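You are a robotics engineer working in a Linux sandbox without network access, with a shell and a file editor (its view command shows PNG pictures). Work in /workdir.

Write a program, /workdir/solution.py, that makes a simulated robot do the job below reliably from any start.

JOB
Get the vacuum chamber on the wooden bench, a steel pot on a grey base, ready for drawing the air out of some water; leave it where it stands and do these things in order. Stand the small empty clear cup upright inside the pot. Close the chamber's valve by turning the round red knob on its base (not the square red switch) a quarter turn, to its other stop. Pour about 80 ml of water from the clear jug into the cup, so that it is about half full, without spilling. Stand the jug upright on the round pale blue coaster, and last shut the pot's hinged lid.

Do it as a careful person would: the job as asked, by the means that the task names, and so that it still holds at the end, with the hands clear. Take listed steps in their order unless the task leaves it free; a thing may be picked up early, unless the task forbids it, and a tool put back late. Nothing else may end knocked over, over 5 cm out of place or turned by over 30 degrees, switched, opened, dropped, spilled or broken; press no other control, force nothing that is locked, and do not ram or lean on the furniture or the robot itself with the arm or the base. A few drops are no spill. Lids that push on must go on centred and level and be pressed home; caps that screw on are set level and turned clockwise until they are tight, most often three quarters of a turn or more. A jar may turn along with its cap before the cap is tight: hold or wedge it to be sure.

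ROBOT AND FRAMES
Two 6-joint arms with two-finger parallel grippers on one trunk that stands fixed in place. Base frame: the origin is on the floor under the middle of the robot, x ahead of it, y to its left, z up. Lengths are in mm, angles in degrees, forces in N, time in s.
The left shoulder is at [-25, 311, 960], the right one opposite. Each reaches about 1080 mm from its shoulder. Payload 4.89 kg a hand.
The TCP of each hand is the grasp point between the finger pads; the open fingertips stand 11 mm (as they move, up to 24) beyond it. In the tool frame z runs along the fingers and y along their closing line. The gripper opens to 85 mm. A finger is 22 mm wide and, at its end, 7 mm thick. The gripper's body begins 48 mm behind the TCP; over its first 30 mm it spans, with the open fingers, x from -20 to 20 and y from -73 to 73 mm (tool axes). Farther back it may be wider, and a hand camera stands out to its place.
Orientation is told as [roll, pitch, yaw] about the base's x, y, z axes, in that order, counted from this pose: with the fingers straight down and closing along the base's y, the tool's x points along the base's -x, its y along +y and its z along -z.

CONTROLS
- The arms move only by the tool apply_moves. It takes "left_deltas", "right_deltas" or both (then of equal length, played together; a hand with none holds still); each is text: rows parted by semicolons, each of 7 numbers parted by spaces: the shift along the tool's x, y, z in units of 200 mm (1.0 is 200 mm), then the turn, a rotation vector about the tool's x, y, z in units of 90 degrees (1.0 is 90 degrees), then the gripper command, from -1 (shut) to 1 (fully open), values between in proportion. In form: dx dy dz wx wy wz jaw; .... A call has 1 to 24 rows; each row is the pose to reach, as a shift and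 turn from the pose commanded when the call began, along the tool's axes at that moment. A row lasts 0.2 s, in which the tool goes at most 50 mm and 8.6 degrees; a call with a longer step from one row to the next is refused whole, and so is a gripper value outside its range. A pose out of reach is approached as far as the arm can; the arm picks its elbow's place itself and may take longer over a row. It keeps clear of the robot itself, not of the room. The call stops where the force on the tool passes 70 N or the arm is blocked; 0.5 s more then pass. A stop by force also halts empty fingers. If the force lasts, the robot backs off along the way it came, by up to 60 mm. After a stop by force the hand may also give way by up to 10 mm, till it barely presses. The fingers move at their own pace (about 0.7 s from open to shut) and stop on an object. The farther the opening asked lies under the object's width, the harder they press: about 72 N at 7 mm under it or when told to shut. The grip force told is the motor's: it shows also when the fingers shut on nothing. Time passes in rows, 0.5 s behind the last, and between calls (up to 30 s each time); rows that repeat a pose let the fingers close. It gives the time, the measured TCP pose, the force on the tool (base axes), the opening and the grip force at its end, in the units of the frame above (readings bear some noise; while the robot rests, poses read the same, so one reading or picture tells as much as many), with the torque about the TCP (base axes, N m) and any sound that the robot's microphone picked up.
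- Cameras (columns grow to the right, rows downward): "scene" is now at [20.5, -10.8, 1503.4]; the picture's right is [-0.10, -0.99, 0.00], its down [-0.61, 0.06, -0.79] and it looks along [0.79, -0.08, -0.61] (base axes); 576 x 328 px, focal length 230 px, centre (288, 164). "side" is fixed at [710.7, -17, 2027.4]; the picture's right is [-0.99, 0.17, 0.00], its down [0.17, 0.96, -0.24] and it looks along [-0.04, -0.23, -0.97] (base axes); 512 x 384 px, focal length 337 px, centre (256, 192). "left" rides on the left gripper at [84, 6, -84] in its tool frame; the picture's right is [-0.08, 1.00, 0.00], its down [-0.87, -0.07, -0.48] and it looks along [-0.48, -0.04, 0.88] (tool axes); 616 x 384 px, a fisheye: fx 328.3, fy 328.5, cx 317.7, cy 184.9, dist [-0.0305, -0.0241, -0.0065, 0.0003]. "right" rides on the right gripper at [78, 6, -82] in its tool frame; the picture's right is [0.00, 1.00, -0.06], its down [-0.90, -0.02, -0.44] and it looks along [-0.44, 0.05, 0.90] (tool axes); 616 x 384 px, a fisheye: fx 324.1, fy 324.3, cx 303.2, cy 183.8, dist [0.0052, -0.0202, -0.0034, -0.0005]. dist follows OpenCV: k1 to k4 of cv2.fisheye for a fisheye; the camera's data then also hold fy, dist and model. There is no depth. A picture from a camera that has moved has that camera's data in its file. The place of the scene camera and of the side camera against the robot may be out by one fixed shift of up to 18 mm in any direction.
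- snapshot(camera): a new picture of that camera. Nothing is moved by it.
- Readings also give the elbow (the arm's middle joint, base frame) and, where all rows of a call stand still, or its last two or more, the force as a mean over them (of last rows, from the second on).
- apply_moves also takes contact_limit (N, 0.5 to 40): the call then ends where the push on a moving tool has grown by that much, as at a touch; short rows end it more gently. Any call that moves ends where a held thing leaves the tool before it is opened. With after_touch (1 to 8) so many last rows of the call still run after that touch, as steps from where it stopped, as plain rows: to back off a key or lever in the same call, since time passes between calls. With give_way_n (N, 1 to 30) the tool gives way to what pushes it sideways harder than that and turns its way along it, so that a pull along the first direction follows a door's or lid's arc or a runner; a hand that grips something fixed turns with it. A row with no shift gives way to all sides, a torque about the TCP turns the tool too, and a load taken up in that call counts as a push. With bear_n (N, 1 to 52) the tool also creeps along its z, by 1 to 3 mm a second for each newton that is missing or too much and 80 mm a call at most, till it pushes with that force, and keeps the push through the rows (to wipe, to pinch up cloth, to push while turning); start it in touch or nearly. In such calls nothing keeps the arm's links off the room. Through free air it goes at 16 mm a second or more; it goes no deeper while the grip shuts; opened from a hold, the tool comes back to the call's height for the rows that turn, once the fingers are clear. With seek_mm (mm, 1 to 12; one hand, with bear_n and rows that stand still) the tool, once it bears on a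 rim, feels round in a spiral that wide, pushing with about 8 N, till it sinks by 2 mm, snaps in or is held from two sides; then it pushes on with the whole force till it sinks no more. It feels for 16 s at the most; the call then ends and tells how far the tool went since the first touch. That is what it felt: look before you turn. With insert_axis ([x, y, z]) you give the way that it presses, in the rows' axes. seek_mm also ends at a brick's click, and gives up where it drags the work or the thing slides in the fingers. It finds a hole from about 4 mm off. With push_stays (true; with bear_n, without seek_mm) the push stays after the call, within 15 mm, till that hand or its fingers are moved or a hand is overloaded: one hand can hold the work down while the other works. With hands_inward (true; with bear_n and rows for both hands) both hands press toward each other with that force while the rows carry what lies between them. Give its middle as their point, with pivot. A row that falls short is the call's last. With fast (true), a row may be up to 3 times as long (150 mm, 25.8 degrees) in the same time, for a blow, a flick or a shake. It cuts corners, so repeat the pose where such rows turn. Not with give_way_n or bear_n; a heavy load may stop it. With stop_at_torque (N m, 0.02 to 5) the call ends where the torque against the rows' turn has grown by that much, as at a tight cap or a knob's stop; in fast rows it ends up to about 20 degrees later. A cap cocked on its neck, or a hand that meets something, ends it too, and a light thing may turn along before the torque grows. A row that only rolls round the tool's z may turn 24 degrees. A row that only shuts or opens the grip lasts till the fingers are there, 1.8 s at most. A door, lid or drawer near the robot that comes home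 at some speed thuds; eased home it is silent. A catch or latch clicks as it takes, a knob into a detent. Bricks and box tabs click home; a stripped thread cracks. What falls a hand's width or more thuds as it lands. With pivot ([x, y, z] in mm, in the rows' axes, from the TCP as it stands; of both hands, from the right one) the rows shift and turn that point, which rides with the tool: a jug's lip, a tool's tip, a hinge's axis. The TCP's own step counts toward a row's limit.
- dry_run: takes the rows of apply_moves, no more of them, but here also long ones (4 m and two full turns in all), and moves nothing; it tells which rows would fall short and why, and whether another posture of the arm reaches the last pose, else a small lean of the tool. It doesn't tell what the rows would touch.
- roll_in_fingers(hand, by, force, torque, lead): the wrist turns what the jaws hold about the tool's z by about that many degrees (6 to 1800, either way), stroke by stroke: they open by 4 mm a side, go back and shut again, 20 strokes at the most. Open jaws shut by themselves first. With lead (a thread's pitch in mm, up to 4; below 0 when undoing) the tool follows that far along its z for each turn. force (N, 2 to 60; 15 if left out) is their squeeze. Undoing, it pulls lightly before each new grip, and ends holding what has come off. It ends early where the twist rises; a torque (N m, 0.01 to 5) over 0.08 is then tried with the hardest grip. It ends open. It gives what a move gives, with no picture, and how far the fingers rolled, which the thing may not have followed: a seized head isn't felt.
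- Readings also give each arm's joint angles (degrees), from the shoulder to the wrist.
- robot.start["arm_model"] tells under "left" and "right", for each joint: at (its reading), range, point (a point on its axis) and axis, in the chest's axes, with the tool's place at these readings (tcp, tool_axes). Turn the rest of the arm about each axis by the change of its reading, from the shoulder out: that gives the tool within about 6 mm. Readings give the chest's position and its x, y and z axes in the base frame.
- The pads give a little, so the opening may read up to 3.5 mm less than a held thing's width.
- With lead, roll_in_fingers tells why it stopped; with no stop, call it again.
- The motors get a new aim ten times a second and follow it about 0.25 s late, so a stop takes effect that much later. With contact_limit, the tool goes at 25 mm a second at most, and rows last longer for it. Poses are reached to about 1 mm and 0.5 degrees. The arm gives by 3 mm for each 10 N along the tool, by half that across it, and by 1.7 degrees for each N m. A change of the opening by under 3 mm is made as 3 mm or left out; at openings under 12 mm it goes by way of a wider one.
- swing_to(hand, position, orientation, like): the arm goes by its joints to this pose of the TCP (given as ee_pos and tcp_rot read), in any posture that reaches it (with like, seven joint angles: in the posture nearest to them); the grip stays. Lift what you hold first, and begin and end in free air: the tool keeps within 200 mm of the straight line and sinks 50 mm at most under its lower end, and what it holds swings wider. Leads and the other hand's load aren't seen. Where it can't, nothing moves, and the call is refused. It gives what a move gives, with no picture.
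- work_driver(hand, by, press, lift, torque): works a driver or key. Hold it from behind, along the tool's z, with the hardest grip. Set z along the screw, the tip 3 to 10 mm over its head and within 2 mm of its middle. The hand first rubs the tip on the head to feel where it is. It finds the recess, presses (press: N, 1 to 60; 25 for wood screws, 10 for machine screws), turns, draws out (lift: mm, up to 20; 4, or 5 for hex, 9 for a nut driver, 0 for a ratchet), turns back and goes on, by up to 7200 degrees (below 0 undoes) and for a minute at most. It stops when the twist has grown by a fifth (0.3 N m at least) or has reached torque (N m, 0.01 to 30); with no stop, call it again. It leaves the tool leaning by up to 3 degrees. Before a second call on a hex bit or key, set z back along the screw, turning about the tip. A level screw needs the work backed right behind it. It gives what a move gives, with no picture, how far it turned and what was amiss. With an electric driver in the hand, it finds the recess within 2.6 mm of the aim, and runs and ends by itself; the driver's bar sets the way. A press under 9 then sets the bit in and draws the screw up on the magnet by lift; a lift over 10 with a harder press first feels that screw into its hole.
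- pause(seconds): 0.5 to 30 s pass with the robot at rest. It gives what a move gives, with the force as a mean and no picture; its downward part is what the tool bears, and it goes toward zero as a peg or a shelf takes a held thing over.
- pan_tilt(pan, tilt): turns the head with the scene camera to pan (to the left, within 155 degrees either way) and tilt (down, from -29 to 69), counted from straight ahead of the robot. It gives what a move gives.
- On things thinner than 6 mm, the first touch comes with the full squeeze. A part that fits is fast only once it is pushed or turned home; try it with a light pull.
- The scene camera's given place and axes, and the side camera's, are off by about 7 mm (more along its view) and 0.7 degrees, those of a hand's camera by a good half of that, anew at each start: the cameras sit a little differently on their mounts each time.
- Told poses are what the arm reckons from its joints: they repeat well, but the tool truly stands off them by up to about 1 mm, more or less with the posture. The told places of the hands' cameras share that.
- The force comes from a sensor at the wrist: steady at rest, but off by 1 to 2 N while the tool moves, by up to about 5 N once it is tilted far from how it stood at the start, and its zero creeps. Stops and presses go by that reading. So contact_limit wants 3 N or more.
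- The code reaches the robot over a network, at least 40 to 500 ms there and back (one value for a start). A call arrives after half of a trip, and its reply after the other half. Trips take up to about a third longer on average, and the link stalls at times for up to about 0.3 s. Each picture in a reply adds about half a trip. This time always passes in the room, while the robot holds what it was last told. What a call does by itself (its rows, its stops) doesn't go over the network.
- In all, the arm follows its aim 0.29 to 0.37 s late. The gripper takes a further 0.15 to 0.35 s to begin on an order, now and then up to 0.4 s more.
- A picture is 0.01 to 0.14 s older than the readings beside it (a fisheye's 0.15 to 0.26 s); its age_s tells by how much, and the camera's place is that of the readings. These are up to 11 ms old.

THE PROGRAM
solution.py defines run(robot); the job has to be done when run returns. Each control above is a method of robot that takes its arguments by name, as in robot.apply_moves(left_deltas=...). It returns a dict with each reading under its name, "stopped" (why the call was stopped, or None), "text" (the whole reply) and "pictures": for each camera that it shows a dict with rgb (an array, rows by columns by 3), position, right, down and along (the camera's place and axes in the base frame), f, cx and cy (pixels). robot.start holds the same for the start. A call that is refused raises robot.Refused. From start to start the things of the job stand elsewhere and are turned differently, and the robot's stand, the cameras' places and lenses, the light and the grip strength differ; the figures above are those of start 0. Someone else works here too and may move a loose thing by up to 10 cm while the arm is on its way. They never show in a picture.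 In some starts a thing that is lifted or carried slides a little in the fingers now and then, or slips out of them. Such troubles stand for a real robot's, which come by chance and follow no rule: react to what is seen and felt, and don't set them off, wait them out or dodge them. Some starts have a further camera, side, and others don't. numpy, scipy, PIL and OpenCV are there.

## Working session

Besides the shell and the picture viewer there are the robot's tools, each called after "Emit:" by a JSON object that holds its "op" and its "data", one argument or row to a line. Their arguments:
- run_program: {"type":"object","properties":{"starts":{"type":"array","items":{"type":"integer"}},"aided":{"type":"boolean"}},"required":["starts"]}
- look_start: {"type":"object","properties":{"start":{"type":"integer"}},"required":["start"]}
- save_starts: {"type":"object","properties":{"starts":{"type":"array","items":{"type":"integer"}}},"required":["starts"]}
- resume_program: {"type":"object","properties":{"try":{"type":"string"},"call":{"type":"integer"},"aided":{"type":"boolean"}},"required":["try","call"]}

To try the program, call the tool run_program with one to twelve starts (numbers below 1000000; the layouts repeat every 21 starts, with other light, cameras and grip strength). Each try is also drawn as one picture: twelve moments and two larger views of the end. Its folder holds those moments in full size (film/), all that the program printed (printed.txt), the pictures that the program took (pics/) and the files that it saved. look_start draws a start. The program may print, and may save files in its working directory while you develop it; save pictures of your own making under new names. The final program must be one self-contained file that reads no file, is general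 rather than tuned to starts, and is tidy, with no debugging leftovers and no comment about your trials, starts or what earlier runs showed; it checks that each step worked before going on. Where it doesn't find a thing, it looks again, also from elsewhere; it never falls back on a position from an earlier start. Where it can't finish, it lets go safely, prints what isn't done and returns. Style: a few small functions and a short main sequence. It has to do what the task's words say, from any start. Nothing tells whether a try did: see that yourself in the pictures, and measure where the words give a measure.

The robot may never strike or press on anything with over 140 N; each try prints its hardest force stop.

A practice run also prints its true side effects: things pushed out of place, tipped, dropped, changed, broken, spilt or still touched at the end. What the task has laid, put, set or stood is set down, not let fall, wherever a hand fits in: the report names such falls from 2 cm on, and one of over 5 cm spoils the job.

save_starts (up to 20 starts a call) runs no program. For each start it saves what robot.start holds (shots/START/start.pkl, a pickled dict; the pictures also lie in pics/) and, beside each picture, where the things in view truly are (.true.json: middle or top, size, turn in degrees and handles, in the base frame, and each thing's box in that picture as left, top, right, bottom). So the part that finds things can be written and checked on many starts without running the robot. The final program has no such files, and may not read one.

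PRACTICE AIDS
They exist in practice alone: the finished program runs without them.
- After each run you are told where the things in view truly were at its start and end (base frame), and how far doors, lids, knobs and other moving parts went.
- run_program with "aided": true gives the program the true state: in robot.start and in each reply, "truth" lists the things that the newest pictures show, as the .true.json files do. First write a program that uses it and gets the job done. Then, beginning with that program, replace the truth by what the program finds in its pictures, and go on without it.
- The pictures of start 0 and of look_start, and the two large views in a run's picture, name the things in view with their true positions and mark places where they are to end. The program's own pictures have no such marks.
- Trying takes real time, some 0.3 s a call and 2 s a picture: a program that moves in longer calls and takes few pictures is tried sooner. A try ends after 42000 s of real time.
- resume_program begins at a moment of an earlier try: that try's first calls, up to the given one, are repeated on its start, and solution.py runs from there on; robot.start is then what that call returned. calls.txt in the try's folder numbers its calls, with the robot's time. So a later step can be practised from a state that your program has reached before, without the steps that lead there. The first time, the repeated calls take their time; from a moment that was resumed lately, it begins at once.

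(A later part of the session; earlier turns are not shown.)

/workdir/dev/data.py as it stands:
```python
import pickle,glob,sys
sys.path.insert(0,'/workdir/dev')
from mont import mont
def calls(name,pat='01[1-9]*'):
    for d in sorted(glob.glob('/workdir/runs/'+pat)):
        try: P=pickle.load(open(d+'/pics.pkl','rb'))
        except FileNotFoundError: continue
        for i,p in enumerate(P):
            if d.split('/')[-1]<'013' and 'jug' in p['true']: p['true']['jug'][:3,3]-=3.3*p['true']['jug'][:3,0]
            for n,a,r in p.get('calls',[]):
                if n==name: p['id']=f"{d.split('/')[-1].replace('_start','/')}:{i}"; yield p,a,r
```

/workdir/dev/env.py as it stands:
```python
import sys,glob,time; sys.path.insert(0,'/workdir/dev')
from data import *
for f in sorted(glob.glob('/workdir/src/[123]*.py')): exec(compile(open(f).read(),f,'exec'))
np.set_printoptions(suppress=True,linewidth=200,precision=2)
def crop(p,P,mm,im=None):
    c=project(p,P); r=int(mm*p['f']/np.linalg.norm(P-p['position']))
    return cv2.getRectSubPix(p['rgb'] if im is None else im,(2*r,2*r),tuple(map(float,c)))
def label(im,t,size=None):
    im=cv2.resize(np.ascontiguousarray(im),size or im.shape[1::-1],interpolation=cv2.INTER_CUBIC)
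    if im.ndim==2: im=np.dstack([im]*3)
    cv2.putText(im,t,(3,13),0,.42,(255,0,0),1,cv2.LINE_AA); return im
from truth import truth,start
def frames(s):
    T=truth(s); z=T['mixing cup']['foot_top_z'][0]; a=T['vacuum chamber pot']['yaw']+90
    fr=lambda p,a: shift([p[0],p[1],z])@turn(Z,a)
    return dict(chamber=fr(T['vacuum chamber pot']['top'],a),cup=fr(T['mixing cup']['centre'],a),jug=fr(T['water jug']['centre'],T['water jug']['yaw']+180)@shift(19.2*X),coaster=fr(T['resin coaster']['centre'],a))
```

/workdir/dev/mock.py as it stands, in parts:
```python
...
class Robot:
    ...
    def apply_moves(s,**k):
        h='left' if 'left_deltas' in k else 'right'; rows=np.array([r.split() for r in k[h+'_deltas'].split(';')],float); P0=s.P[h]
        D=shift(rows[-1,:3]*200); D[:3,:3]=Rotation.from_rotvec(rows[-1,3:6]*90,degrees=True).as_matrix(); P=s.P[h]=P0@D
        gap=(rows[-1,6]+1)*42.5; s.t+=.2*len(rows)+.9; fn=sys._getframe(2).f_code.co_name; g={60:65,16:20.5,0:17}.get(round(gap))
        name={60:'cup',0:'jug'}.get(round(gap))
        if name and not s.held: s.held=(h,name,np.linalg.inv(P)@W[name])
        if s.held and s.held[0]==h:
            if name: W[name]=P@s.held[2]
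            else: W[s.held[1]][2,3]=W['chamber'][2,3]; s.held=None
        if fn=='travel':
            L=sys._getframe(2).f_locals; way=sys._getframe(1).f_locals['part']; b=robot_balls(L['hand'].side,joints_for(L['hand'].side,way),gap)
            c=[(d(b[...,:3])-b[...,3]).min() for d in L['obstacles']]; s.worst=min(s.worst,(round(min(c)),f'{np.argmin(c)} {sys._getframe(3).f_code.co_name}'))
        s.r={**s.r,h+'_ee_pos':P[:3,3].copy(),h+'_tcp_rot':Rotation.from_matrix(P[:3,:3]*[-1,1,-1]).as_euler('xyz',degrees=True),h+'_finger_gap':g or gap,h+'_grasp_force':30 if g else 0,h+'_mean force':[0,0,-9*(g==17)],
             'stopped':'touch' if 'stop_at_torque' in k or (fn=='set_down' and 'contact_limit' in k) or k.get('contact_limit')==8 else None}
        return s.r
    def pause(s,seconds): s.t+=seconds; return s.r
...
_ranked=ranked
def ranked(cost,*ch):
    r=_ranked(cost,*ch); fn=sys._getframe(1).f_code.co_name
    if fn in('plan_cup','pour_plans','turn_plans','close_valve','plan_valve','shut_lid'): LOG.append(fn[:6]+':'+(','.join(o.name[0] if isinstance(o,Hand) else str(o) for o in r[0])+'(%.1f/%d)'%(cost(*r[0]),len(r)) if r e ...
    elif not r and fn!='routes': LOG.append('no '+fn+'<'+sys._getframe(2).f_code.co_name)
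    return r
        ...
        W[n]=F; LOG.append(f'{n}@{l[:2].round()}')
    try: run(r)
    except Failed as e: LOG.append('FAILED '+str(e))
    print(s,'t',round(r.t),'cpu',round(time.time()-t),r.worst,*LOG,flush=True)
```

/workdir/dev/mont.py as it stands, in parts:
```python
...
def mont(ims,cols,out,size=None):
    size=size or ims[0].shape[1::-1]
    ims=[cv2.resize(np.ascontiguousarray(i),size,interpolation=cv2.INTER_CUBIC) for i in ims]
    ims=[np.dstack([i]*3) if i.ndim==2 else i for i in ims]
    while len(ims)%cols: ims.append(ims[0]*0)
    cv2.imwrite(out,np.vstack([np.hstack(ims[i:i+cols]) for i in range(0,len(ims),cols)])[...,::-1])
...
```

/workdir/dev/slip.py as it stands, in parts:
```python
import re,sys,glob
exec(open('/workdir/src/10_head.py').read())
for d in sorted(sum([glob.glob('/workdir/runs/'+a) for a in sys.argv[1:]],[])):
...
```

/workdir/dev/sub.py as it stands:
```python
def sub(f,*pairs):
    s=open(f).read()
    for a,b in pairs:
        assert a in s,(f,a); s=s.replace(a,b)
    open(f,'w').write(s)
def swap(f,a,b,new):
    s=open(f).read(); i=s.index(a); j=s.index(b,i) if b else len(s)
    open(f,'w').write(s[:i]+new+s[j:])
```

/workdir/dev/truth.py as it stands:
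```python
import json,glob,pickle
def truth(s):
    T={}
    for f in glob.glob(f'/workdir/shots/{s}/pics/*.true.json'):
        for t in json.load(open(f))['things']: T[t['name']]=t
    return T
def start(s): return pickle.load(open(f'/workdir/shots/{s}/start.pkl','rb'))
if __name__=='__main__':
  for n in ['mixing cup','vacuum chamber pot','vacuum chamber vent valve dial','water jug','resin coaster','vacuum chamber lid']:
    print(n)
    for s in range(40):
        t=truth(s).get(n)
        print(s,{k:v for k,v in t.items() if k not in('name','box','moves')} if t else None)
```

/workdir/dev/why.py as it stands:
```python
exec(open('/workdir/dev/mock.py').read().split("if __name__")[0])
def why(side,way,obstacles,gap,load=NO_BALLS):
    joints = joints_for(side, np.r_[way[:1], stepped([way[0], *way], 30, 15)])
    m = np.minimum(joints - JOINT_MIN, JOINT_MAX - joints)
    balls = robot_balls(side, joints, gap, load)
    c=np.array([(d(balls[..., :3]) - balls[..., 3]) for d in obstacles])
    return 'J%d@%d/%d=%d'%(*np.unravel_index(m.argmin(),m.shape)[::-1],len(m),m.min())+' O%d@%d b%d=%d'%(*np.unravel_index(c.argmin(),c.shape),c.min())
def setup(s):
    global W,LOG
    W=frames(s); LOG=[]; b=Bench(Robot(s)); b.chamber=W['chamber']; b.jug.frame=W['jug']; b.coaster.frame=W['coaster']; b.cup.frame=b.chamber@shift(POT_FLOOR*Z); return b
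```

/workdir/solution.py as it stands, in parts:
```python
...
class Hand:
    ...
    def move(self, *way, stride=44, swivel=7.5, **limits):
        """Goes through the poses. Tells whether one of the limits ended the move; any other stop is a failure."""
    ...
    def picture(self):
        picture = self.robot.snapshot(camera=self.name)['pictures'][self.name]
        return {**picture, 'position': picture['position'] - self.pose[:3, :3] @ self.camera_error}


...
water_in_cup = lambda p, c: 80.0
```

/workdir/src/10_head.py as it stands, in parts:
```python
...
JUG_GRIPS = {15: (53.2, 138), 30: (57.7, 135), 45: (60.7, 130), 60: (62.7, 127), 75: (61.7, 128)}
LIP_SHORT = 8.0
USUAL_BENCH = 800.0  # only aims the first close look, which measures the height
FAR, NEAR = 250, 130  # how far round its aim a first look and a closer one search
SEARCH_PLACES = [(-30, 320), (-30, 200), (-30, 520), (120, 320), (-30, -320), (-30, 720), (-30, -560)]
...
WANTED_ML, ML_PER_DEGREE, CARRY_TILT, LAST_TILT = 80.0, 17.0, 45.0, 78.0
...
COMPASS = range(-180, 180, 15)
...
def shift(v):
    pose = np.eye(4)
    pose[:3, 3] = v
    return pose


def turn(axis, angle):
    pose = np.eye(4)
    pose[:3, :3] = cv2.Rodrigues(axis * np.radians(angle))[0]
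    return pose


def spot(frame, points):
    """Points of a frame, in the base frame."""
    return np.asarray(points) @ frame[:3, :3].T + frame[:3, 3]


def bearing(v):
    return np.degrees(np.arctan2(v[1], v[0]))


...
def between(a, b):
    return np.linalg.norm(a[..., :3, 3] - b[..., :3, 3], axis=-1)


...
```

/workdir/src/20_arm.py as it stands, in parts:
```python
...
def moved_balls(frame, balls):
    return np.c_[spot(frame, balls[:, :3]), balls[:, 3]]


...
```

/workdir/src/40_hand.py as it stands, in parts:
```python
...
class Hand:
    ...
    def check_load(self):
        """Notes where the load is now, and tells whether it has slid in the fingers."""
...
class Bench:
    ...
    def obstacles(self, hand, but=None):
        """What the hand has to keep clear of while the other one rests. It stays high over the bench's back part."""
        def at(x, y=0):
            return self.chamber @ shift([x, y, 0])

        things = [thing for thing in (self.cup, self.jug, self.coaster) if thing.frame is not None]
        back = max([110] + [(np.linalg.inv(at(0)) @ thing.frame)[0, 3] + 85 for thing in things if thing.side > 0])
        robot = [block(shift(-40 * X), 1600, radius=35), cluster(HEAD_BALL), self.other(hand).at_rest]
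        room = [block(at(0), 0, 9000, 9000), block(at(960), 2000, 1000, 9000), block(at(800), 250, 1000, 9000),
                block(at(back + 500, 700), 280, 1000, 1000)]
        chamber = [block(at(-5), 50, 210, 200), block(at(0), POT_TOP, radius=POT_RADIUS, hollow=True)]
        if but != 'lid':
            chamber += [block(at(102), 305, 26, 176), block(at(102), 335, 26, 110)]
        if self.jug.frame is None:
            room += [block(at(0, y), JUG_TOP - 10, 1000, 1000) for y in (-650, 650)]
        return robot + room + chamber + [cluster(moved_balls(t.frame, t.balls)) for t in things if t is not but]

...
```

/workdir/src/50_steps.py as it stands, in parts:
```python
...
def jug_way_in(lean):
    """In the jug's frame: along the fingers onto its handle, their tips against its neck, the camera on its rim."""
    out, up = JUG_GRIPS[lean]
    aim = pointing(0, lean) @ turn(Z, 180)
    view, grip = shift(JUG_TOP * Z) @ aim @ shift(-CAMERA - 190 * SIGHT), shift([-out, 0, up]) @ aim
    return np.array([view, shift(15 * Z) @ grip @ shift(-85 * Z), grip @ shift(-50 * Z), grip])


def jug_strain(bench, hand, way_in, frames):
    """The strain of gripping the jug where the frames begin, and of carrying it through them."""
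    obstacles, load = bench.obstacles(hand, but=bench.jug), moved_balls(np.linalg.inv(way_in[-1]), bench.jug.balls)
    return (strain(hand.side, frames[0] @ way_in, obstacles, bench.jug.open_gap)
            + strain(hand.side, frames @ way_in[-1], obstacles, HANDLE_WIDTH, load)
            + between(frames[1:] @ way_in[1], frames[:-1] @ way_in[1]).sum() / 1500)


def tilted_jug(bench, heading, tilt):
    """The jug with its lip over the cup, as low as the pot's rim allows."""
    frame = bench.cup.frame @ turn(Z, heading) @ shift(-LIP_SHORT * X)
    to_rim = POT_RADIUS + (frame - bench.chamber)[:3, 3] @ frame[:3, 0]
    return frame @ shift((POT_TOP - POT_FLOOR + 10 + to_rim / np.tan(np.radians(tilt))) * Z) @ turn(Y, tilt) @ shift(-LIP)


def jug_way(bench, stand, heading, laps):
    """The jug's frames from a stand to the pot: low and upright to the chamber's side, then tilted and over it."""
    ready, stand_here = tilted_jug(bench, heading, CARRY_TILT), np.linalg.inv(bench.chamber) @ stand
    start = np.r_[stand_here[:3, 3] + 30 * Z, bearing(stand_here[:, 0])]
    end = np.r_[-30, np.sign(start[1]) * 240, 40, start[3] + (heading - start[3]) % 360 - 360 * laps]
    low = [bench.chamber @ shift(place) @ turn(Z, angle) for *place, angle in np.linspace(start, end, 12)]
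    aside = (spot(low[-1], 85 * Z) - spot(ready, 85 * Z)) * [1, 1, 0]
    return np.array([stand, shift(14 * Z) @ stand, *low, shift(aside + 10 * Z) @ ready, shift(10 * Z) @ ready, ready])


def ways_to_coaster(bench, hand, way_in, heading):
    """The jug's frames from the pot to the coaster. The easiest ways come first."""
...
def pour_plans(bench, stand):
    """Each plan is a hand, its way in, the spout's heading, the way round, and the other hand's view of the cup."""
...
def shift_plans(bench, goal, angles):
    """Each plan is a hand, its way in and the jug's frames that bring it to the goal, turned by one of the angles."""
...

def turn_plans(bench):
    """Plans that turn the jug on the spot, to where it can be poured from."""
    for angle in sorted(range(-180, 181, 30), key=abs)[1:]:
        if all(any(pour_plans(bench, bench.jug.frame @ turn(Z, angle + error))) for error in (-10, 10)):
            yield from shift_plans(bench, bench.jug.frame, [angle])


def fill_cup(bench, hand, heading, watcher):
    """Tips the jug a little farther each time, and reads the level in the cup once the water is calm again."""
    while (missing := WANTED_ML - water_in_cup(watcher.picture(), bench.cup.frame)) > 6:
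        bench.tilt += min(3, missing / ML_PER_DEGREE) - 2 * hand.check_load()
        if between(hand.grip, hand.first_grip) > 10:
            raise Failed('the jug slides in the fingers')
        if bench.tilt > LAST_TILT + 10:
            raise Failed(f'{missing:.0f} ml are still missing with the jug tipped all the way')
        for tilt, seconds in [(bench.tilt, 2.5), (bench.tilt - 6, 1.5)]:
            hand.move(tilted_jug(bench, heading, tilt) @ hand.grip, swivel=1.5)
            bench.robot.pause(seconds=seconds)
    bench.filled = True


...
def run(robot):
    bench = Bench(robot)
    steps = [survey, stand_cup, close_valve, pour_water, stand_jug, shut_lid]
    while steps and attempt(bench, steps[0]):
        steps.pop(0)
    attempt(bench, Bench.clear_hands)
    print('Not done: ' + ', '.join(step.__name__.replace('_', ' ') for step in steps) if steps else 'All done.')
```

```bash
cd /workdir && python3 - <<'E'
exec(open('dev/sub.py').read())
swap('src/40_hand.py',"        if self.jug.frame is None:\n            room","        return robot + room","")
sub('dev/mock.py',("        gap=(rows[-1,6]","        if k.get('contact_limit')==8: P[2,3]+=10\n        gap=(rows[-1,6]"),
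("if fn in('plan_cup','pour_plans','turn_plans','close_valve','plan_valve','shut_lid'):","if fn in('plan_cup','pour_plans','shift_plans'):"),
("    try: run(r)","    print=lambda *a:LOG.extend(a)\n    try: run(r)"),("    print(s,'t'","    del print; LOG=list(dict.fromkeys(LOG))\n    print(s,'t'"))
E
cat > dev/mk.sh <<'E'
#!/bin/bash
cd /workdir; (python3 dev/mock.py "range($1,$2,2)" > dev/o1.txt 2>&1 &  python3 dev/mock.py "range($1+1,$2,2)" > dev/o2.txt 2>&1; wait); sort -n dev/o1.txt dev/o2.txt | sed 's/ All done.//; s/plan_c://g; s/pour_p://g'| cut -c1-330
E
chmod +x dev/mk.sh; dev/mk.sh 0 21
```

```text
0 t 458 cpu 28 (11, '12 pour_water') r,45,0,0(0.9/435) r,30,-60,1(1.9/20) => r lean 45 h -30 watch d=259 shut_lid: the lid is not felt lying on the rim Not done: shut lid
1 t 470 cpu 28 (4, '6 pour_water') r,90,0,-45(1.4/201) r,30,-60,1(1.9/20) no views<pour_plans => r lean 45 h -30 watch d=259 shut_lid: the lid is not felt lying on the rim Not done: shut lid
2 t 427 cpu 20 (33, '6 look') r,0,0,45(1.0/395) l,45,-90,1(2.0/21) l,45,-100,1(2.0/21) => l lean 45 h -100 watch d=259 shut_lid: the lid is not felt lying on the rim Not done: shut lid
3 t 436 cpu 26 (37, '12 look') l,45,0,0(1.0/794) l,15,-90,0(2.6/6) l,15,-80,0(2.5/6) => l lean 15 h -80 watch d=319 shut_lid: the lid is not felt lying on the rim Not done: shut lid
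4 t 454 cpu 30 (31, '9 look') r,-45,0,0(1.5/434) r,30,-60,1(2.9/28) => r lean 45 h -40 watch d=319 shut_lid: the lid is not felt lying on the rim Not done: shut lid
5 t 410 cpu 32 (30, '14 pour_water') l,-45,0,0(1.0/727) r,30,-50,0(1.8/40) r,30,-60,1(1.8/40) => l lean 30 h -90 watch d=259 shut_lid: the lid is not felt lying on the rim Not done: shut lid
6 t 433 cpu 19 (27, '12 pour_water') l,-45,12,0(1.4/131) no views<sight l,45,-90,0(1.8/21) => l lean 45 h -90 watch d=259 shut_lid: the lid is not felt lying on the rim Not done: shut lid
7 t 444 cpu 20 (24, '6 take') r,45,0,0(1.0/392) l,75,-100,1(3.0/7) l,75,-90,1(3.0/7) => l lean 75 h -90 watch d=259 shut_lid: the lid is not felt lying on the rim Not done: shut lid
8 t 427 cpu 33 (22, '6 take') r,45,0,0(1.2/469) l,15,-90,0(3.0/5) => l lean 15 h -70 watch d=319 shut_lid: the lid is not felt lying on the rim Not done: shut lid
9 t 414 cpu 21 (25, '9 pour_water') r,-45,0,0(1.0/584) l,45,-90,1(1.5/32) => l lean 45 h -90 watch d=259 shut_lid: the lid is not felt lying on the rim Not done: shut lid
10 t 469 cpu 22 (11, '12 pour_water') r,0,0,-45(1.0/601) l,45,20,1(4.3/1) => l lean 45 h 20 watch d=259 shut_lid: the lid is not felt lying on the rim Not done: shut lid
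11 t 278 cpu 62 (33, '8 look') r,-30,32,0(1.9/13) NONE l,75,-90,0(3.6/4) pour_water: no way to turn the jug to hand Not done: pour water, stand jug, shut lid
12 t 448 cpu 19 (41, '8 look') r,-15,32,0(2.0/10) l,60,-90,1(3.3/6) => l lean 60 h -90 watch d=259 shut_lid: the lid is not felt lying on the rim Not done: shut lid
13 t 430 cpu 28 (9, '9 pour_water') r,-45,0,0(1.2/418) l,15,-100,0(3.3/2) => l lean 15 h -110 watch d=319 shut_lid: the lid is not felt lying on the rim Not done: shut lid
14 t 420 cpu 22 (17, '6 take') r,45,0,0(1.2/336) l,45,-90,1(2.1/21) => l lean 45 h -90 watch d=259 shut_lid: the lid is not felt lying on the rim Not done: shut lid
15 t 430 cpu 21 (30, '12 pour_water') l,15,12,0(1.3/367) l,15,-90,0(2.5/9) l,15,-80,0(2.4/9) => l lean 15 h -80 watch d=259 shut_lid: the lid is not felt lying on the rim Not done: shut lid
16 t 420 cpu 24 (33, '10 look') r,-60,0,0(1.1/525) l,15,-80,0(2.1/14) => l lean 15 h -80 watch d=319 shut_lid: the lid is not felt lying on the rim Not done: shut lid
17 t 437 cpu 23 (20, '9 pour_water') l,-120,12,90(1.4/294) l,45,-90,0(1.9/21) => l lean 45 h -90 watch d=259 shut_lid: the lid is not felt lying on the rim Not done: shut lid
18 t 486 cpu 21 (14, '12 pour_water') r,45,12,0(1.2/357) l,60,20,1(3.4/1) => l lean 60 h 20 watch d=259 shut_lid: the lid is not felt lying on the rim Not done: shut lid
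19 t 439 cpu 20 (30, '6 take') r,-45,0,0(1.1/347) l,75,-90,1(2.9/7) => l lean 75 h -90 watch d=259 shut_lid: the lid is not felt lying on the rim Not done: shut lid
20 t 420 cpu 23 (32, '10 look') r,-45,0,0(1.0/698) l,45,-70,1(2.1/32) l,45,-90,1(2.0/32) => l lean 45 h -90 watch d=259 shut_lid: the lid is not felt lying on the rim Not done: shut lid
```

```bash
cd /workdir && python3 - <<'E'
exec(open('dev/sub.py').read())
sub('dev/mock.py',("        if k.get('contact_limit')==8: P[2,3]+=10\n","        if k.get('contact_limit')==8: P=s.P[h]=sys._getframe(2).f_locals['shut']\n"))
E
cat > dev/e8.py <<'E'
exec(open('/workdir/dev/why.py').read())
b=setup(11); print({k:(v[:3,3].round(),round(bearing(v[:,0])),spot(np.linalg.inv(W['chamber']),v[:3,3]).round()) for k,v in W.items()})
for a in range(-180,181,30):
    st=W['jug']@turn(Z,a)
    def fr(h,l): return np.r_[jug_way(b,st,h,l),[tilted_jug(b,h,t) for t in (55,66,LAST_TILT)]]
    def cost(hand,lean,*w): return jug_strain(b,hand,jug_way_in(lean),fr(*w))
    r=_ranked(cost,b.hands,JUG_GRIPS,range(-110,111,10),(0,1))
    print(a,[(o[0].name[0],*o[1:],len(ways_to_coaster(b,o[0],jug_way_in(o[1]),o[2]))) for o in r],len(list(pour_plans(b,st))),'turn',[(h.name[0],round(np.degrees(np.arccos(-w[-1][2,2])))) for h,w,f in shift_plans(b,W['jug'],[a])])
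E
python3 dev/e8.py; python3 - <<'E'
exec(open('/workdir/dev/env.py').read())
from PIL import Image
mont([np.array(Image.open(f).convert('RGB')) for f in sorted(glob.glob('/workdir/runs/012_start32/film/*'))[7:9]],2,'/workdir/dev/a.png',(800,600))
E
```

```text
{'chamber': (array([830., 121., 804.]), 40, array([-0., -0.,  0.])), 'cup': (array([1010., -236.,  804.]), 40, array([ -92., -389.,    0.])), 'jug': (array([477., 403., 804.]), -136, array([-89., 443.,   0.])), 'coaster': (array([644., 205., 804.]), 40, array([-88., 184.,   0.]))}
-180 [('l', 60, -10, 1, 5), ('l', 60, 0, 1, 5), ('l', 60, 10, 0, 5), ('l', 45, 20, 0, 8), ('l', 60, 20, 0, 5)] 1 turn [('l', 15)]
-150 [('l', 45, 20, 1, 8), ('l', 60, 0, 1, 5), ('l', 60, 10, 1, 5), ('l', 60, 20, 1, 5), ('l', 60, -10, 1, 5)] 1 turn [('l', 15)]
-120 [('l', 45, 20, 1, 8)] 0 turn [('l', 15)]
-90 [('l', 45, 20, 1, 8)] 0 turn [('l', 15)]
-60 [('l', 45, 20, 1, 8)] 0 turn [('l', 15)]
-30 [] 0 turn [('l', 15)]
0 [] 0 turn [('l', 15)]
30 [] 0 turn [('l', 15)]
60 [] 0 turn [('l', 15)]
90 [('l', 60, -100, 1, 4), ('l', 60, -90, 1, 4), ('l', 75, -90, 1, 3), ('l', 75, -100, 1, 3), ('l', 75, -80, 0, 3), ('l', 60, -110, 1, 3)] 48 turn [('l', 15)]
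120 [] 0 turn [('l', 15)]
150 [] 0 turn []
180 [('l', 60, 0, 1, 5), ('l', 60, -10, 1, 5), ('l', 45, 20, 0, 8), ('l', 60, 10, 0, 5), ('l', 60, 20, 0, 5)] 1 turn []
```

View /workdir/dev/a.png

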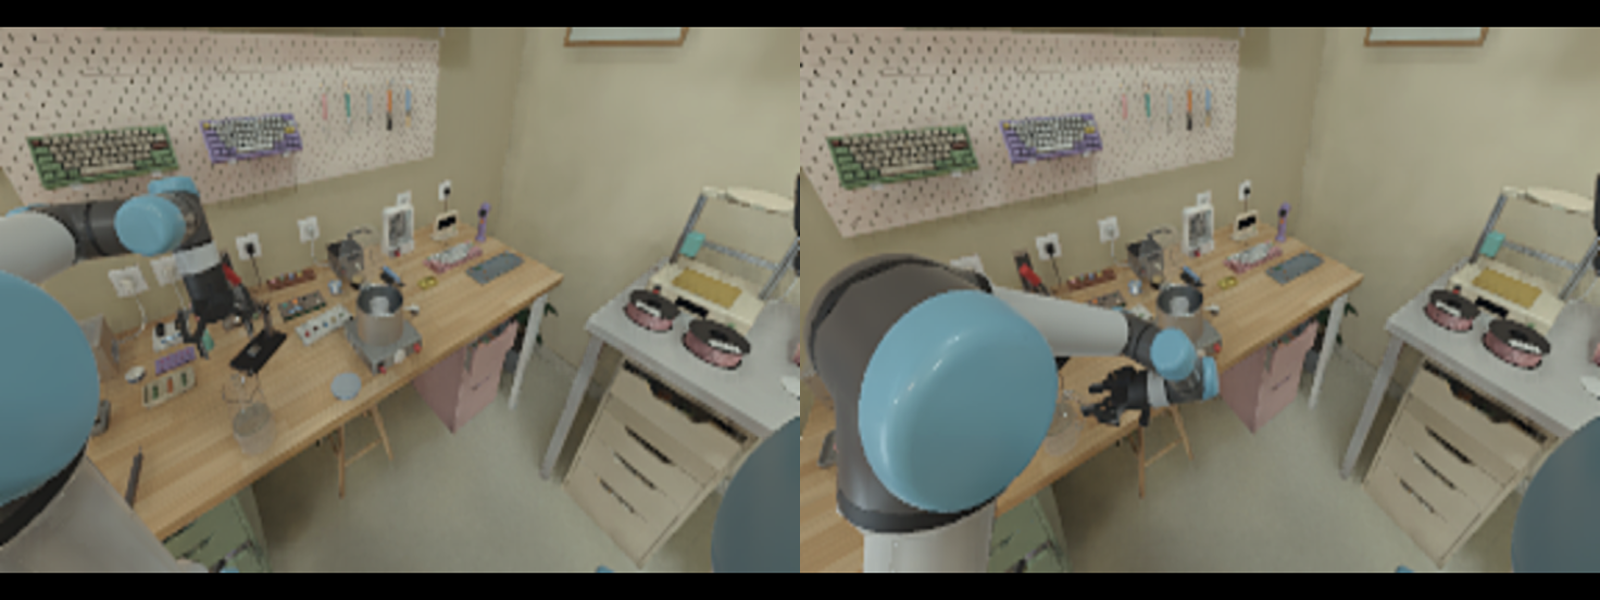

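```bash
cd /workdir && python3 - <<'E'
exec(open('dev/sub.py').read())
swap('src/50_steps.py',"def turn_plans","def fill_cup",'''def turn_plans(bench):
    """Plans that turn the jug, on the spot or nearer to the chamber, so that it can be poured from."""
    jug = bench.jug.frame
    nearer = [shift(share * (spot(bench.chamber, BESIDE) - jug[:3, 3])) @ jug for share in (0.5, 1)]
    stands = [jug] + [stand for stand in nearer if between(stand, bench.coaster.frame) > 105]
    for angle, stand in product(sorted(COMPASS, key=abs), stands):
        plans = list(shift_plans(bench, stand, [angle]))
        if plans and all(any(pour_plans(bench, stand @ turn(Z, angle + error))) for error in (-10, 10)):
            yield from plans


''')
sub('src/50_steps.py',("np.r_[-30, np.sign(start[1]) * 240, 40, start[3]","np.r_[BESIDE * [1, np.sign(start[1]), 1] + 40 * Z, start[3]"))
sub('src/10_head.py',("LIP_SHORT = 8.0\n","LIP_SHORT = 8.0\nBESIDE = np.array([-30.0, 240.0, 0.0])  # where the jug begins to tilt, in the chamber's frame\n"))
E
cat > dev/e9.py <<'E'
exec(open('/workdir/dev/why.py').read())
for s in (10,18,12,13,8,7,4,1):
    b=setup(s); hand,w,h,l,v=next(pour_plans(b,W['jug']))
    fr=np.r_[jug_way(b,W['jug'],h,l),[tilted_jug(b,h,t) for t in (55,66,LAST_TILT)]]; O=b.obstacles(hand,b.jug); load=moved_balls(np.linalg.inv(w[-1]),b.jug.balls)
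    print(s,hand.name,h,'in',why(hand.side,fr[0]@w,O,45),'| carry',why(hand.side,fr[1:-3]@w[-1],O,17,load),'| tilt',why(hand.side,fr[-4:]@w[-1],O,17,load))
E
python3 dev/e9.py & python3 dev/mock.py "[11]" | cut -c1-400; wait
```

```text
10 left 20 in J4@5/6=22 O10@3 b17=49 | carry J2@6/22=4 O8@18 b42=2 | tilt J5@3/4=28 O10@3 b31=6
18 left 20 in J4@2/6=8 O3@0 b0=99 | carry J5@5/20=8 O8@16 b42=2 | tilt J2@3/4=25 O8@0 b42=6
12 left -90 in J2@5/6=6 O6@0 b21=107 | carry J2@0/18=8 O8@17 b42=6 | tilt J2@3/4=25 O8@0 b42=6
13 left -110 in J2@5/6=57 O6@2 b21=6 | carry J4@14/20=33 O9@19 b42=5 | tilt J4@3/4=7 O9@0 b42=5
8 left -70 in J2@5/6=22 O6@2 b21=7 | carry J2@5/16=14 O8@15 b42=6 | tilt J5@3/4=3 O8@0 b42=6
7 left -90 in J4@5/6=13 O6@0 b21=24 | carry J4@7/18=4 O8@17 b42=6 | tilt J2@3/4=16 O8@0 b42=6
4 left 10 in J2@3/6=10 O3@0 b0=99 | carry J2@4/22=10 O8@19 b42=6 | tilt J5@3/4=32 O8@0 b42=6
1 right -30 in J4@2/6=28 O3@0 b0=96 | carry J4@8/21=21 O8@20 b42=6 | tilt J5@3/4=20 O8@0 b42=6
11 t 412 cpu 37 (26, '6 look') plan_c:r,-15,32,0(1.9/13) pour_p:NONE shift_:l,15,0(1.4/1) shift_:l,15,0(2.8/1) shift_:l,15,-15(1.4/1) shift_:l,15,-15(2.6/1) shift_:l,15,15(1.4/1) shift_:l,15,15(2.1/1) shift_:l,15,-30(1.4/1) shift_:l,15,-30(1.9/1) shift_:l,15,30(1.4/1) shift_:l,15,30(1.5/1) shift_:l,15,-45(1.4/1) shift_:l,15,-45(1.6/1) shift_:l,15,45(1.5/1) shift_:l,15,45(1.4/1) shift_:l,15,-60(1.4
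```

```bash
cd /workdir && grep -n "BESIDE" src/*.py | cut -c1-140 && sed -i "s/if fn in('plan_cup','pour_plans','shift_plans'):/if fn in('plan_cup','pour_plans'):/" dev/mock.py && python3 dev/mock.py "[11,6]" | cut -c1-400
cat > dev/nopour.py <<'E'
def fill_cup(bench, hand, heading, watcher):
    for tilt in (48, 52, 45):
        water_in_cup(watcher.picture(), bench.cup.frame)
        hand.move(tilted_jug(bench, heading, tilt) @ hand.grip, swivel=1.5); bench.robot.pause(seconds=6); hand.check_load()
    bench.filled = True
E
cat src/*.py dev/log.py dev/nopour.py > solution.py && python3 -c "exec(open('solution.py').read())" && wc -l solution.py
```

```text
src/10_head.py:30:BESIDE = np.array([-30.0, 240.0, 0.0])  # where the jug begins to tilt, in the chamber's frame
src/50_steps.py:150:    end = np.r_[BESIDE * [1, np.sign(start[1]), 1] + 40 * Z, start[3] + (heading - start[3]) % 360 - 360 * laps]
src/50_steps.py:200:    nearer = [shift(share * (spot(bench.chamber, BESIDE) - jug[:3, 3])) @ jug for share in (0.5, 1)]
11 t 412 cpu 38 (26, '6 look') plan_c:r,-15,32,0(1.9/13) pour_p:NONE pour_p:l,75,-90,0(4.0/5) pour_p:l,75,-90,0(3.8/4) pour_p:l,75,-90,0(3.5/4) => l lean 75 h -90 watch d=259 All done.
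6 t 334 cpu 20 (27, '12 look') plan_c:l,-75,12,45(1.4/131) no views<sight pour_p:l,45,-90,0(1.8/21) => l lean 45 h -90 watch d=259 All done.
1042 solution.py
```

```bash
cd /workdir && wc -l src/*.py dev/*.py && cat src/10_head.py src/20_arm.py
```

```text
  111 src/10_head.py
  115 src/20_arm.py
  198 src/30_sight.py
  239 src/40_hand.py
  310 src/50_steps.py
   61 dev/base.py
   14 dev/cal.py
   11 dev/data.py
   20 dev/e1.py
   34 dev/e2.py
   16 dev/e3.py
   42 dev/e4.py
   21 dev/e5.py
   17 dev/e6.py
    9 dev/e7.py
    8 dev/e8.py
    5 dev/e9.py
   16 dev/env.py
   20 dev/ev.py
   53 dev/feas.py
   15 dev/feas2.py
   16 dev/fp.py
   64 dev/log.py
   60 dev/mock.py
   12 dev/mont.py
    5 dev/nopour.py
   13 dev/rect.py
   20 dev/slip.py
    6 dev/stubs.py
    8 dev/sub.py
   13 dev/truth.py
   10 dev/why.py
 1562 total
"""Gets the vacuum chamber ready: cup into the pot, valve shut, water poured, jug on its coaster, lid shut.

Lengths are in mm and angles in degrees. A pose is a 4 x 4 matrix in the base frame. The frame of a thing
lies on the bench under its axis; its x points to the hinge (chamber) or to the spout (jug).
"""
from dataclasses import dataclass
from itertools import product
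from typing import Callable

import cv2
import numpy as np
from scipy.ndimage import maximum_filter
from scipy.optimize import least_squares
from scipy.spatial.distance import cdist
from scipy.spatial.transform import Rotation

# The things' shapes, each in its own frame.
POT_RADIUS, POT_TOP, POT_FLOOR = 78.0, 153.0, 56.0
KNOB, SWITCH = np.array([-120.0, -68.0, 25.0]), np.array([-122.0, 69.0, 21.0])
HINGE = np.array([90.0, 0.0, 157.0])
LID_EDGE, LID_HANDLE = np.array([-166.0, 0.0, 7.0]), np.array([-145.0, 0.0, 34.0])  # from the hinge, when shut
CUP_TOP, JUG_TOP, COASTER_TOP = 70.0, 168.0, 8.0
LIP, HANDLE, HANDLE_WIDTH = np.array([50.0, 0.0, JUG_TOP]), np.array([-60.0, 0.0, 130.0]), 17.0
JUG_BALLS = [(0, 0, 56, 49), (0, 0, 92, 44), (6, 0, 136, 40), (-59, 0, 118, 30)]

# How they are handled. A grip on the jug's handle is told by the fingers' lean: (distance from the axis, height).
CUP_GRIP = 59.0
JUG_GRIPS = {15: (53.2, 138), 30: (57.7, 135), 45: (60.7, 130), 60: (62.7, 127), 75: (61.7, 128)}
LIP_SHORT = 8.0
BESIDE = np.array([-30.0, 240.0, 0.0])  # where the jug begins to tilt, in the chamber's frame
USUAL_BENCH = 800.0  # only aims the first close look, which measures the height
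FAR, NEAR = 250, 130  # how far round its aim a first look and a closer one search
SEARCH_PLACES = [(-30, 320), (-30, 200), (-30, 520), (120, 320), (-30, -320), (-30, 720), (-30, -560)]

# The right arm; the left one is its mirror image.
SHOULDER = np.array([60.0, -420.0, 960.0])
UPPER_ARM, FOREARM, WRIST_ASIDE, WRIST_LINK, TOOL_LENGTH = 425.0, 392.0, 134.0, 100.0, 242.0
JOINT_MIN, JOINT_MAX = np.array([-165, -80, 8, -60, 15, -172]), np.array([165, 105, 155, 268, 153, 172])

REST_JOINTS = np.array([-40.0, -16.0, 73.0, 57.0, 90.0, 0.0])
CAMERA, SIGHT = np.array([81.0, 6.0, -83.0]), np.array([-0.375, 0.0, 0.927])  # in the tool frame
HEAD_BALL = np.array([-10.0, 0.0, 1500.0, 110.0])

WANTED_ML, ML_PER_DEGREE, CARRY_TILT, LAST_TILT = 80.0, 17.0, 45.0, 78.0

X, Y, Z = np.eye(3)
COMPASS = range(-180, 180, 15)
NO_BALLS = np.zeros((0, 4))
CHANCE = np.random.default_rng(0)


class Failed(Exception):
    """A step can't be finished."""


# ---------------------------------------------------------------- geometry

def unit(v):
    return v / np.linalg.norm(v, axis=-1, keepdims=True)


def shift(v):
    pose = np.eye(4)
    pose[:3, 3] = v
    return pose


def turn(axis, angle):
    pose = np.eye(4)
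    pose[:3, :3] = cv2.Rodrigues(axis * np.radians(angle))[0]
    return pose


def spot(frame, points):
    """Points of a frame, in the base frame."""
    return np.asarray(points) @ frame[:3, :3].T + frame[:3, 3]


def bearing(v):
    return np.degrees(np.arctan2(v[1], v[0]))


def pointing(heading, lean):
    """The tool with its fingers leaning from straight down toward the heading, its camera behind them."""
    return turn(Z, heading) @ turn(Y, 180 - lean)


def between(a, b):
    return np.linalg.norm(a[..., :3, 3] - b[..., :3, 3], axis=-1)


def circle(radius, height, count=72):
    angle = np.linspace(0, 2 * np.pi, count, endpoint=False)
    return np.c_[radius * np.cos(angle), radius * np.sin(angle), np.full(count, height)]


def stepped(poses, stride, swivel):
    """The way through the poses, in even steps of at most stride (mm) and swivel (degrees)."""
    poses = np.array(poses)
    shifts = np.diff(poses[:, :3, 3], axis=0)
    turns = Rotation.from_matrix(poses[1:, :3, :3] @ poses[:-1, :3, :3].transpose(0, 2, 1)).as_rotvec()
    cost = np.maximum(np.linalg.norm(shifts, axis=1) / stride, np.linalg.norm(turns, axis=1) / np.radians(swivel))
    total = np.r_[0, np.cumsum(cost + 1e-6)]
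    at = np.interp(np.linspace(0, total[-1], int(np.ceil(total[-1])) + 1)[1:], total, np.arange(len(poses)))
    leg = np.minimum(at.astype(int), len(shifts) - 1)
    part, steps = (at - leg)[:, None], poses[leg]
    steps[:, :3, 3] += shifts[leg] * part
    steps[:, :3, :3] = Rotation.from_rotvec(turns[leg] * part).as_matrix() @ steps[:, :3, :3]
    return steps


# ---------------------------------------------------------------- reach and clearance

def joints_for(side, poses):
    """The joint angles that reach the poses with the elbow up. Out of reach, the elbow comes out straight."""
    tool_x, tool_z, tcp = (poses[:, :3, k] * [1, side, 1] for k in (0, 2, 3))
    wrist = tcp - TOOL_LENGTH * tool_z - SHOULDER
    far = np.maximum(np.hypot(wrist[:, 0], wrist[:, 1]), WRIST_ASIDE)
    pan = np.arctan2(wrist[:, 1], wrist[:, 0]) - np.arcsin(WRIST_ASIDE / far)
    ahead = np.c_[np.cos(pan), np.sin(pan), 0 * pan]
    aside = np.cross(Z, ahead)
    link = unit(np.cross(tool_z, aside))
    out, up = ((wrist - WRIST_LINK * link) * ahead).sum(1), (wrist - WRIST_LINK * link)[:, 2]
    elbow = np.arccos(np.clip((out ** 2 + up ** 2 - UPPER_ARM ** 2 - FOREARM ** 2) / (2 * UPPER_ARM * FOREARM), -1, 1))
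    lift = np.arctan2(out, up) - np.arctan2(FOREARM * np.sin(elbow), UPPER_ARM + FOREARM * np.cos(elbow))
    pitch = np.arctan2(link[:, 2], (link * ahead).sum(1))
    bend = np.arccos((tool_z * aside).sum(1))
    roll = np.arctan2((np.cross(tool_x, link) * tool_z).sum(1), -(tool_x * link).sum(1))
    return np.degrees(np.c_[pan, lift, elbow, lift + elbow + pitch, bend, roll])


def arm_at(side, joints):
    """The tool's poses at these joint angles, and the middles of balls that cover the arm up to the wrist."""
    pan, lift, elbow, nod, bend, roll = np.radians(joints).T
    ahead = np.c_[np.cos(pan), np.sin(pan), 0 * pan]
    aside = np.cross(Z, ahead)
    upper, fore = (np.sin(a)[:, None] * ahead + np.cos(a)[:, None] * Z for a in (lift, lift + elbow))
    wrist = Rotation.from_euler('ZYX', np.c_[pan, lift + elbow - nod, np.pi / 2 - bend])
    axes = (wrist * Rotation.from_rotvec(-roll[:, None] * Z)).as_matrix() * [-1, 1, -1]
    knee = SHOULDER + UPPER_ARM * upper
    corner = knee + FOREARM * fore + WRIST_ASIDE * aside
    middle = corner + WRIST_LINK * wrist.apply(X)
    balls = [SHOULDER + WRIST_ASIDE * aside + k * upper for k in np.linspace(0, UPPER_ARM, 7)]
    balls += [knee + k * fore for k in np.linspace(0, FOREARM, 7)]
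    balls += [corner - 65 * aside, corner - 15 * wrist.apply(X), (corner + middle) / 2, middle - 15 * axes[:, :, 2]]
    poses = np.tile(np.eye(4), (len(pan), 1, 1))
    poses[:, :3, :3], poses[:, :3, 3] = axes, middle + TOOL_LENGTH * axes[:, :, 2]
    mirror = np.diag([1, side, 1, 1])
    return mirror @ poses @ mirror, np.stack(balls, 1) * [1, side, 1]


def hand_balls(gap):
    """Balls (x, y, z, radius) in the tool frame that cover the gripper and its camera."""
    links = [(gap / 2 + 4, 6, 8), (gap / 2 + 4, -12, 11), (gap / 2 + 18, -36, 15), (gap / 4 + 32, -66, 21)]
    fingers = [(0, way * y, z, radius) for way in (-1, 1) for y, z, radius in links]
    body = [(0, 0, -64, 22)] + [(0, 0, z, 40) for z in (-110, -145, -180, -215)]
    return np.array(fingers + body + [(90, 6, -97, 24), (60, 3, -112, 12), (-48, 0, -120, 28)], float)


def moved_balls(frame, balls):
    return np.c_[spot(frame, balls[:, :3]), balls[:, 3]]


def robot_balls(side, joints, gap, load=NO_BALLS):
    """For each set of joint angles, balls that cover the arm, the hand and its load."""
    poses, arm = arm_at(side, joints)
    riding = np.r_[hand_balls(gap), load]
    return np.concatenate([np.insert(arm, 3, 55, axis=2), [moved_balls(pose, riding) for pose in poses]], axis=1)


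def block(frame, top, length=0.0, width=0.0, radius=0.0, hollow=False):
    """An upright block with rounded corners, as a function that gives points' distances from it."""
    def distance(points):
        local = (points - frame[:3, 3]) @ frame[:3, :3]
        over = np.abs(local[..., :2]) - [length / 2, width / 2]
        flat = np.linalg.norm(np.maximum(over, 0), axis=-1) + np.minimum(over.max(-1), 0) - radius
        flat, high = np.abs(flat) - 2 if hollow else flat, local[..., 2] - top
        return np.hypot(np.maximum(flat, 0), np.maximum(high, 0)) + np.minimum(np.maximum(flat, high), 0)
    return distance


def cluster(balls):
    """A set of balls, as a function that gives points' distances from it."""
    balls = balls.reshape(-1, 4)
    return lambda points: (cdist(points.reshape(-1, 3), balls[:, :3]) - balls[:, 3]).min(1).reshape(points.shape[:-1])


def strain(side, way, obstacles, gap, load=NO_BALLS, slack=0):
    """Grows as the way nears the joints' limits and the obstacles; infinite where it passes them."""
    joints = joints_for(side, np.r_[way[:1], stepped([way[0], *way], 30, 15)])
    margins = np.minimum(joints - JOINT_MIN, JOINT_MAX - joints).min(0)
    if margins.min() < -slack or np.abs(np.diff(joints, axis=0)).max() > 90:
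        return np.inf
    balls = robot_balls(side, joints, gap, load)
    from_forearm = np.linalg.norm(balls[:, 18:, None, :3] - balls[:, None, 9:14, :3], axis=-1) - balls[:, 18:, 3:] - 40
    margins = np.r_[margins, from_forearm.min(), [(distance(balls[..., :3]) - balls[..., 3]).min() for distance in obstacles]]
    return np.exp(-margins / 10).sum() if margins.min() > -slack else np.inf


def ranked(cost, *choices):
    """The combinations of the choices that can be done, the cheapest first. Near ties fall anew at each try."""
    costs = {option: cost(*option) + CHANCE.uniform(0, 0.1) for option in product(*choices)}
    return sorted((option for option in costs if costs[option] < np.inf), key=costs.get)


def first(options, what):
    for option in options:
        return option
    raise Failed(f'no way to {what}')


def routes(side, start, goal, obstacles, gap, slack=0):
    """Ways from pose to pose by the joints, with the arm drawn up or aside at either end. The easiest come first."""
    ends = joints_for(side, np.array([start, goal]))
    drawn_up = (REST_JOINTS - ends)[:, 1:3] @ [[0, 1, 0, 1, 0, 0], [0, 0, 1, 1, 0, 0]]

    def way(*detours):
        stops = [end + share * up - [aside, 0, 0, 0, 0, 0] for end, up, (share, aside) in zip(ends, drawn_up, detours)]
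        stops = [ends[0], *stops, ends[1]]
        return arm_at(side, np.concatenate([np.linspace(a, b, 12) for a, b in zip(stops, stops[1:])]))[0]

    def cost(*detours):
        return strain(side, way(*detours), obstacles, gap, slack=slack) + np.sum(detours, axis=0) @ [0.01, 0.0005]

    detours = [(0, 0), (0.2, 0), (0.45, 0), (0.7, 0), (1, 0), (0, 20), (0.3, 20)]
    return (way(*option) for option in ranked(cost, detours, detours))
```

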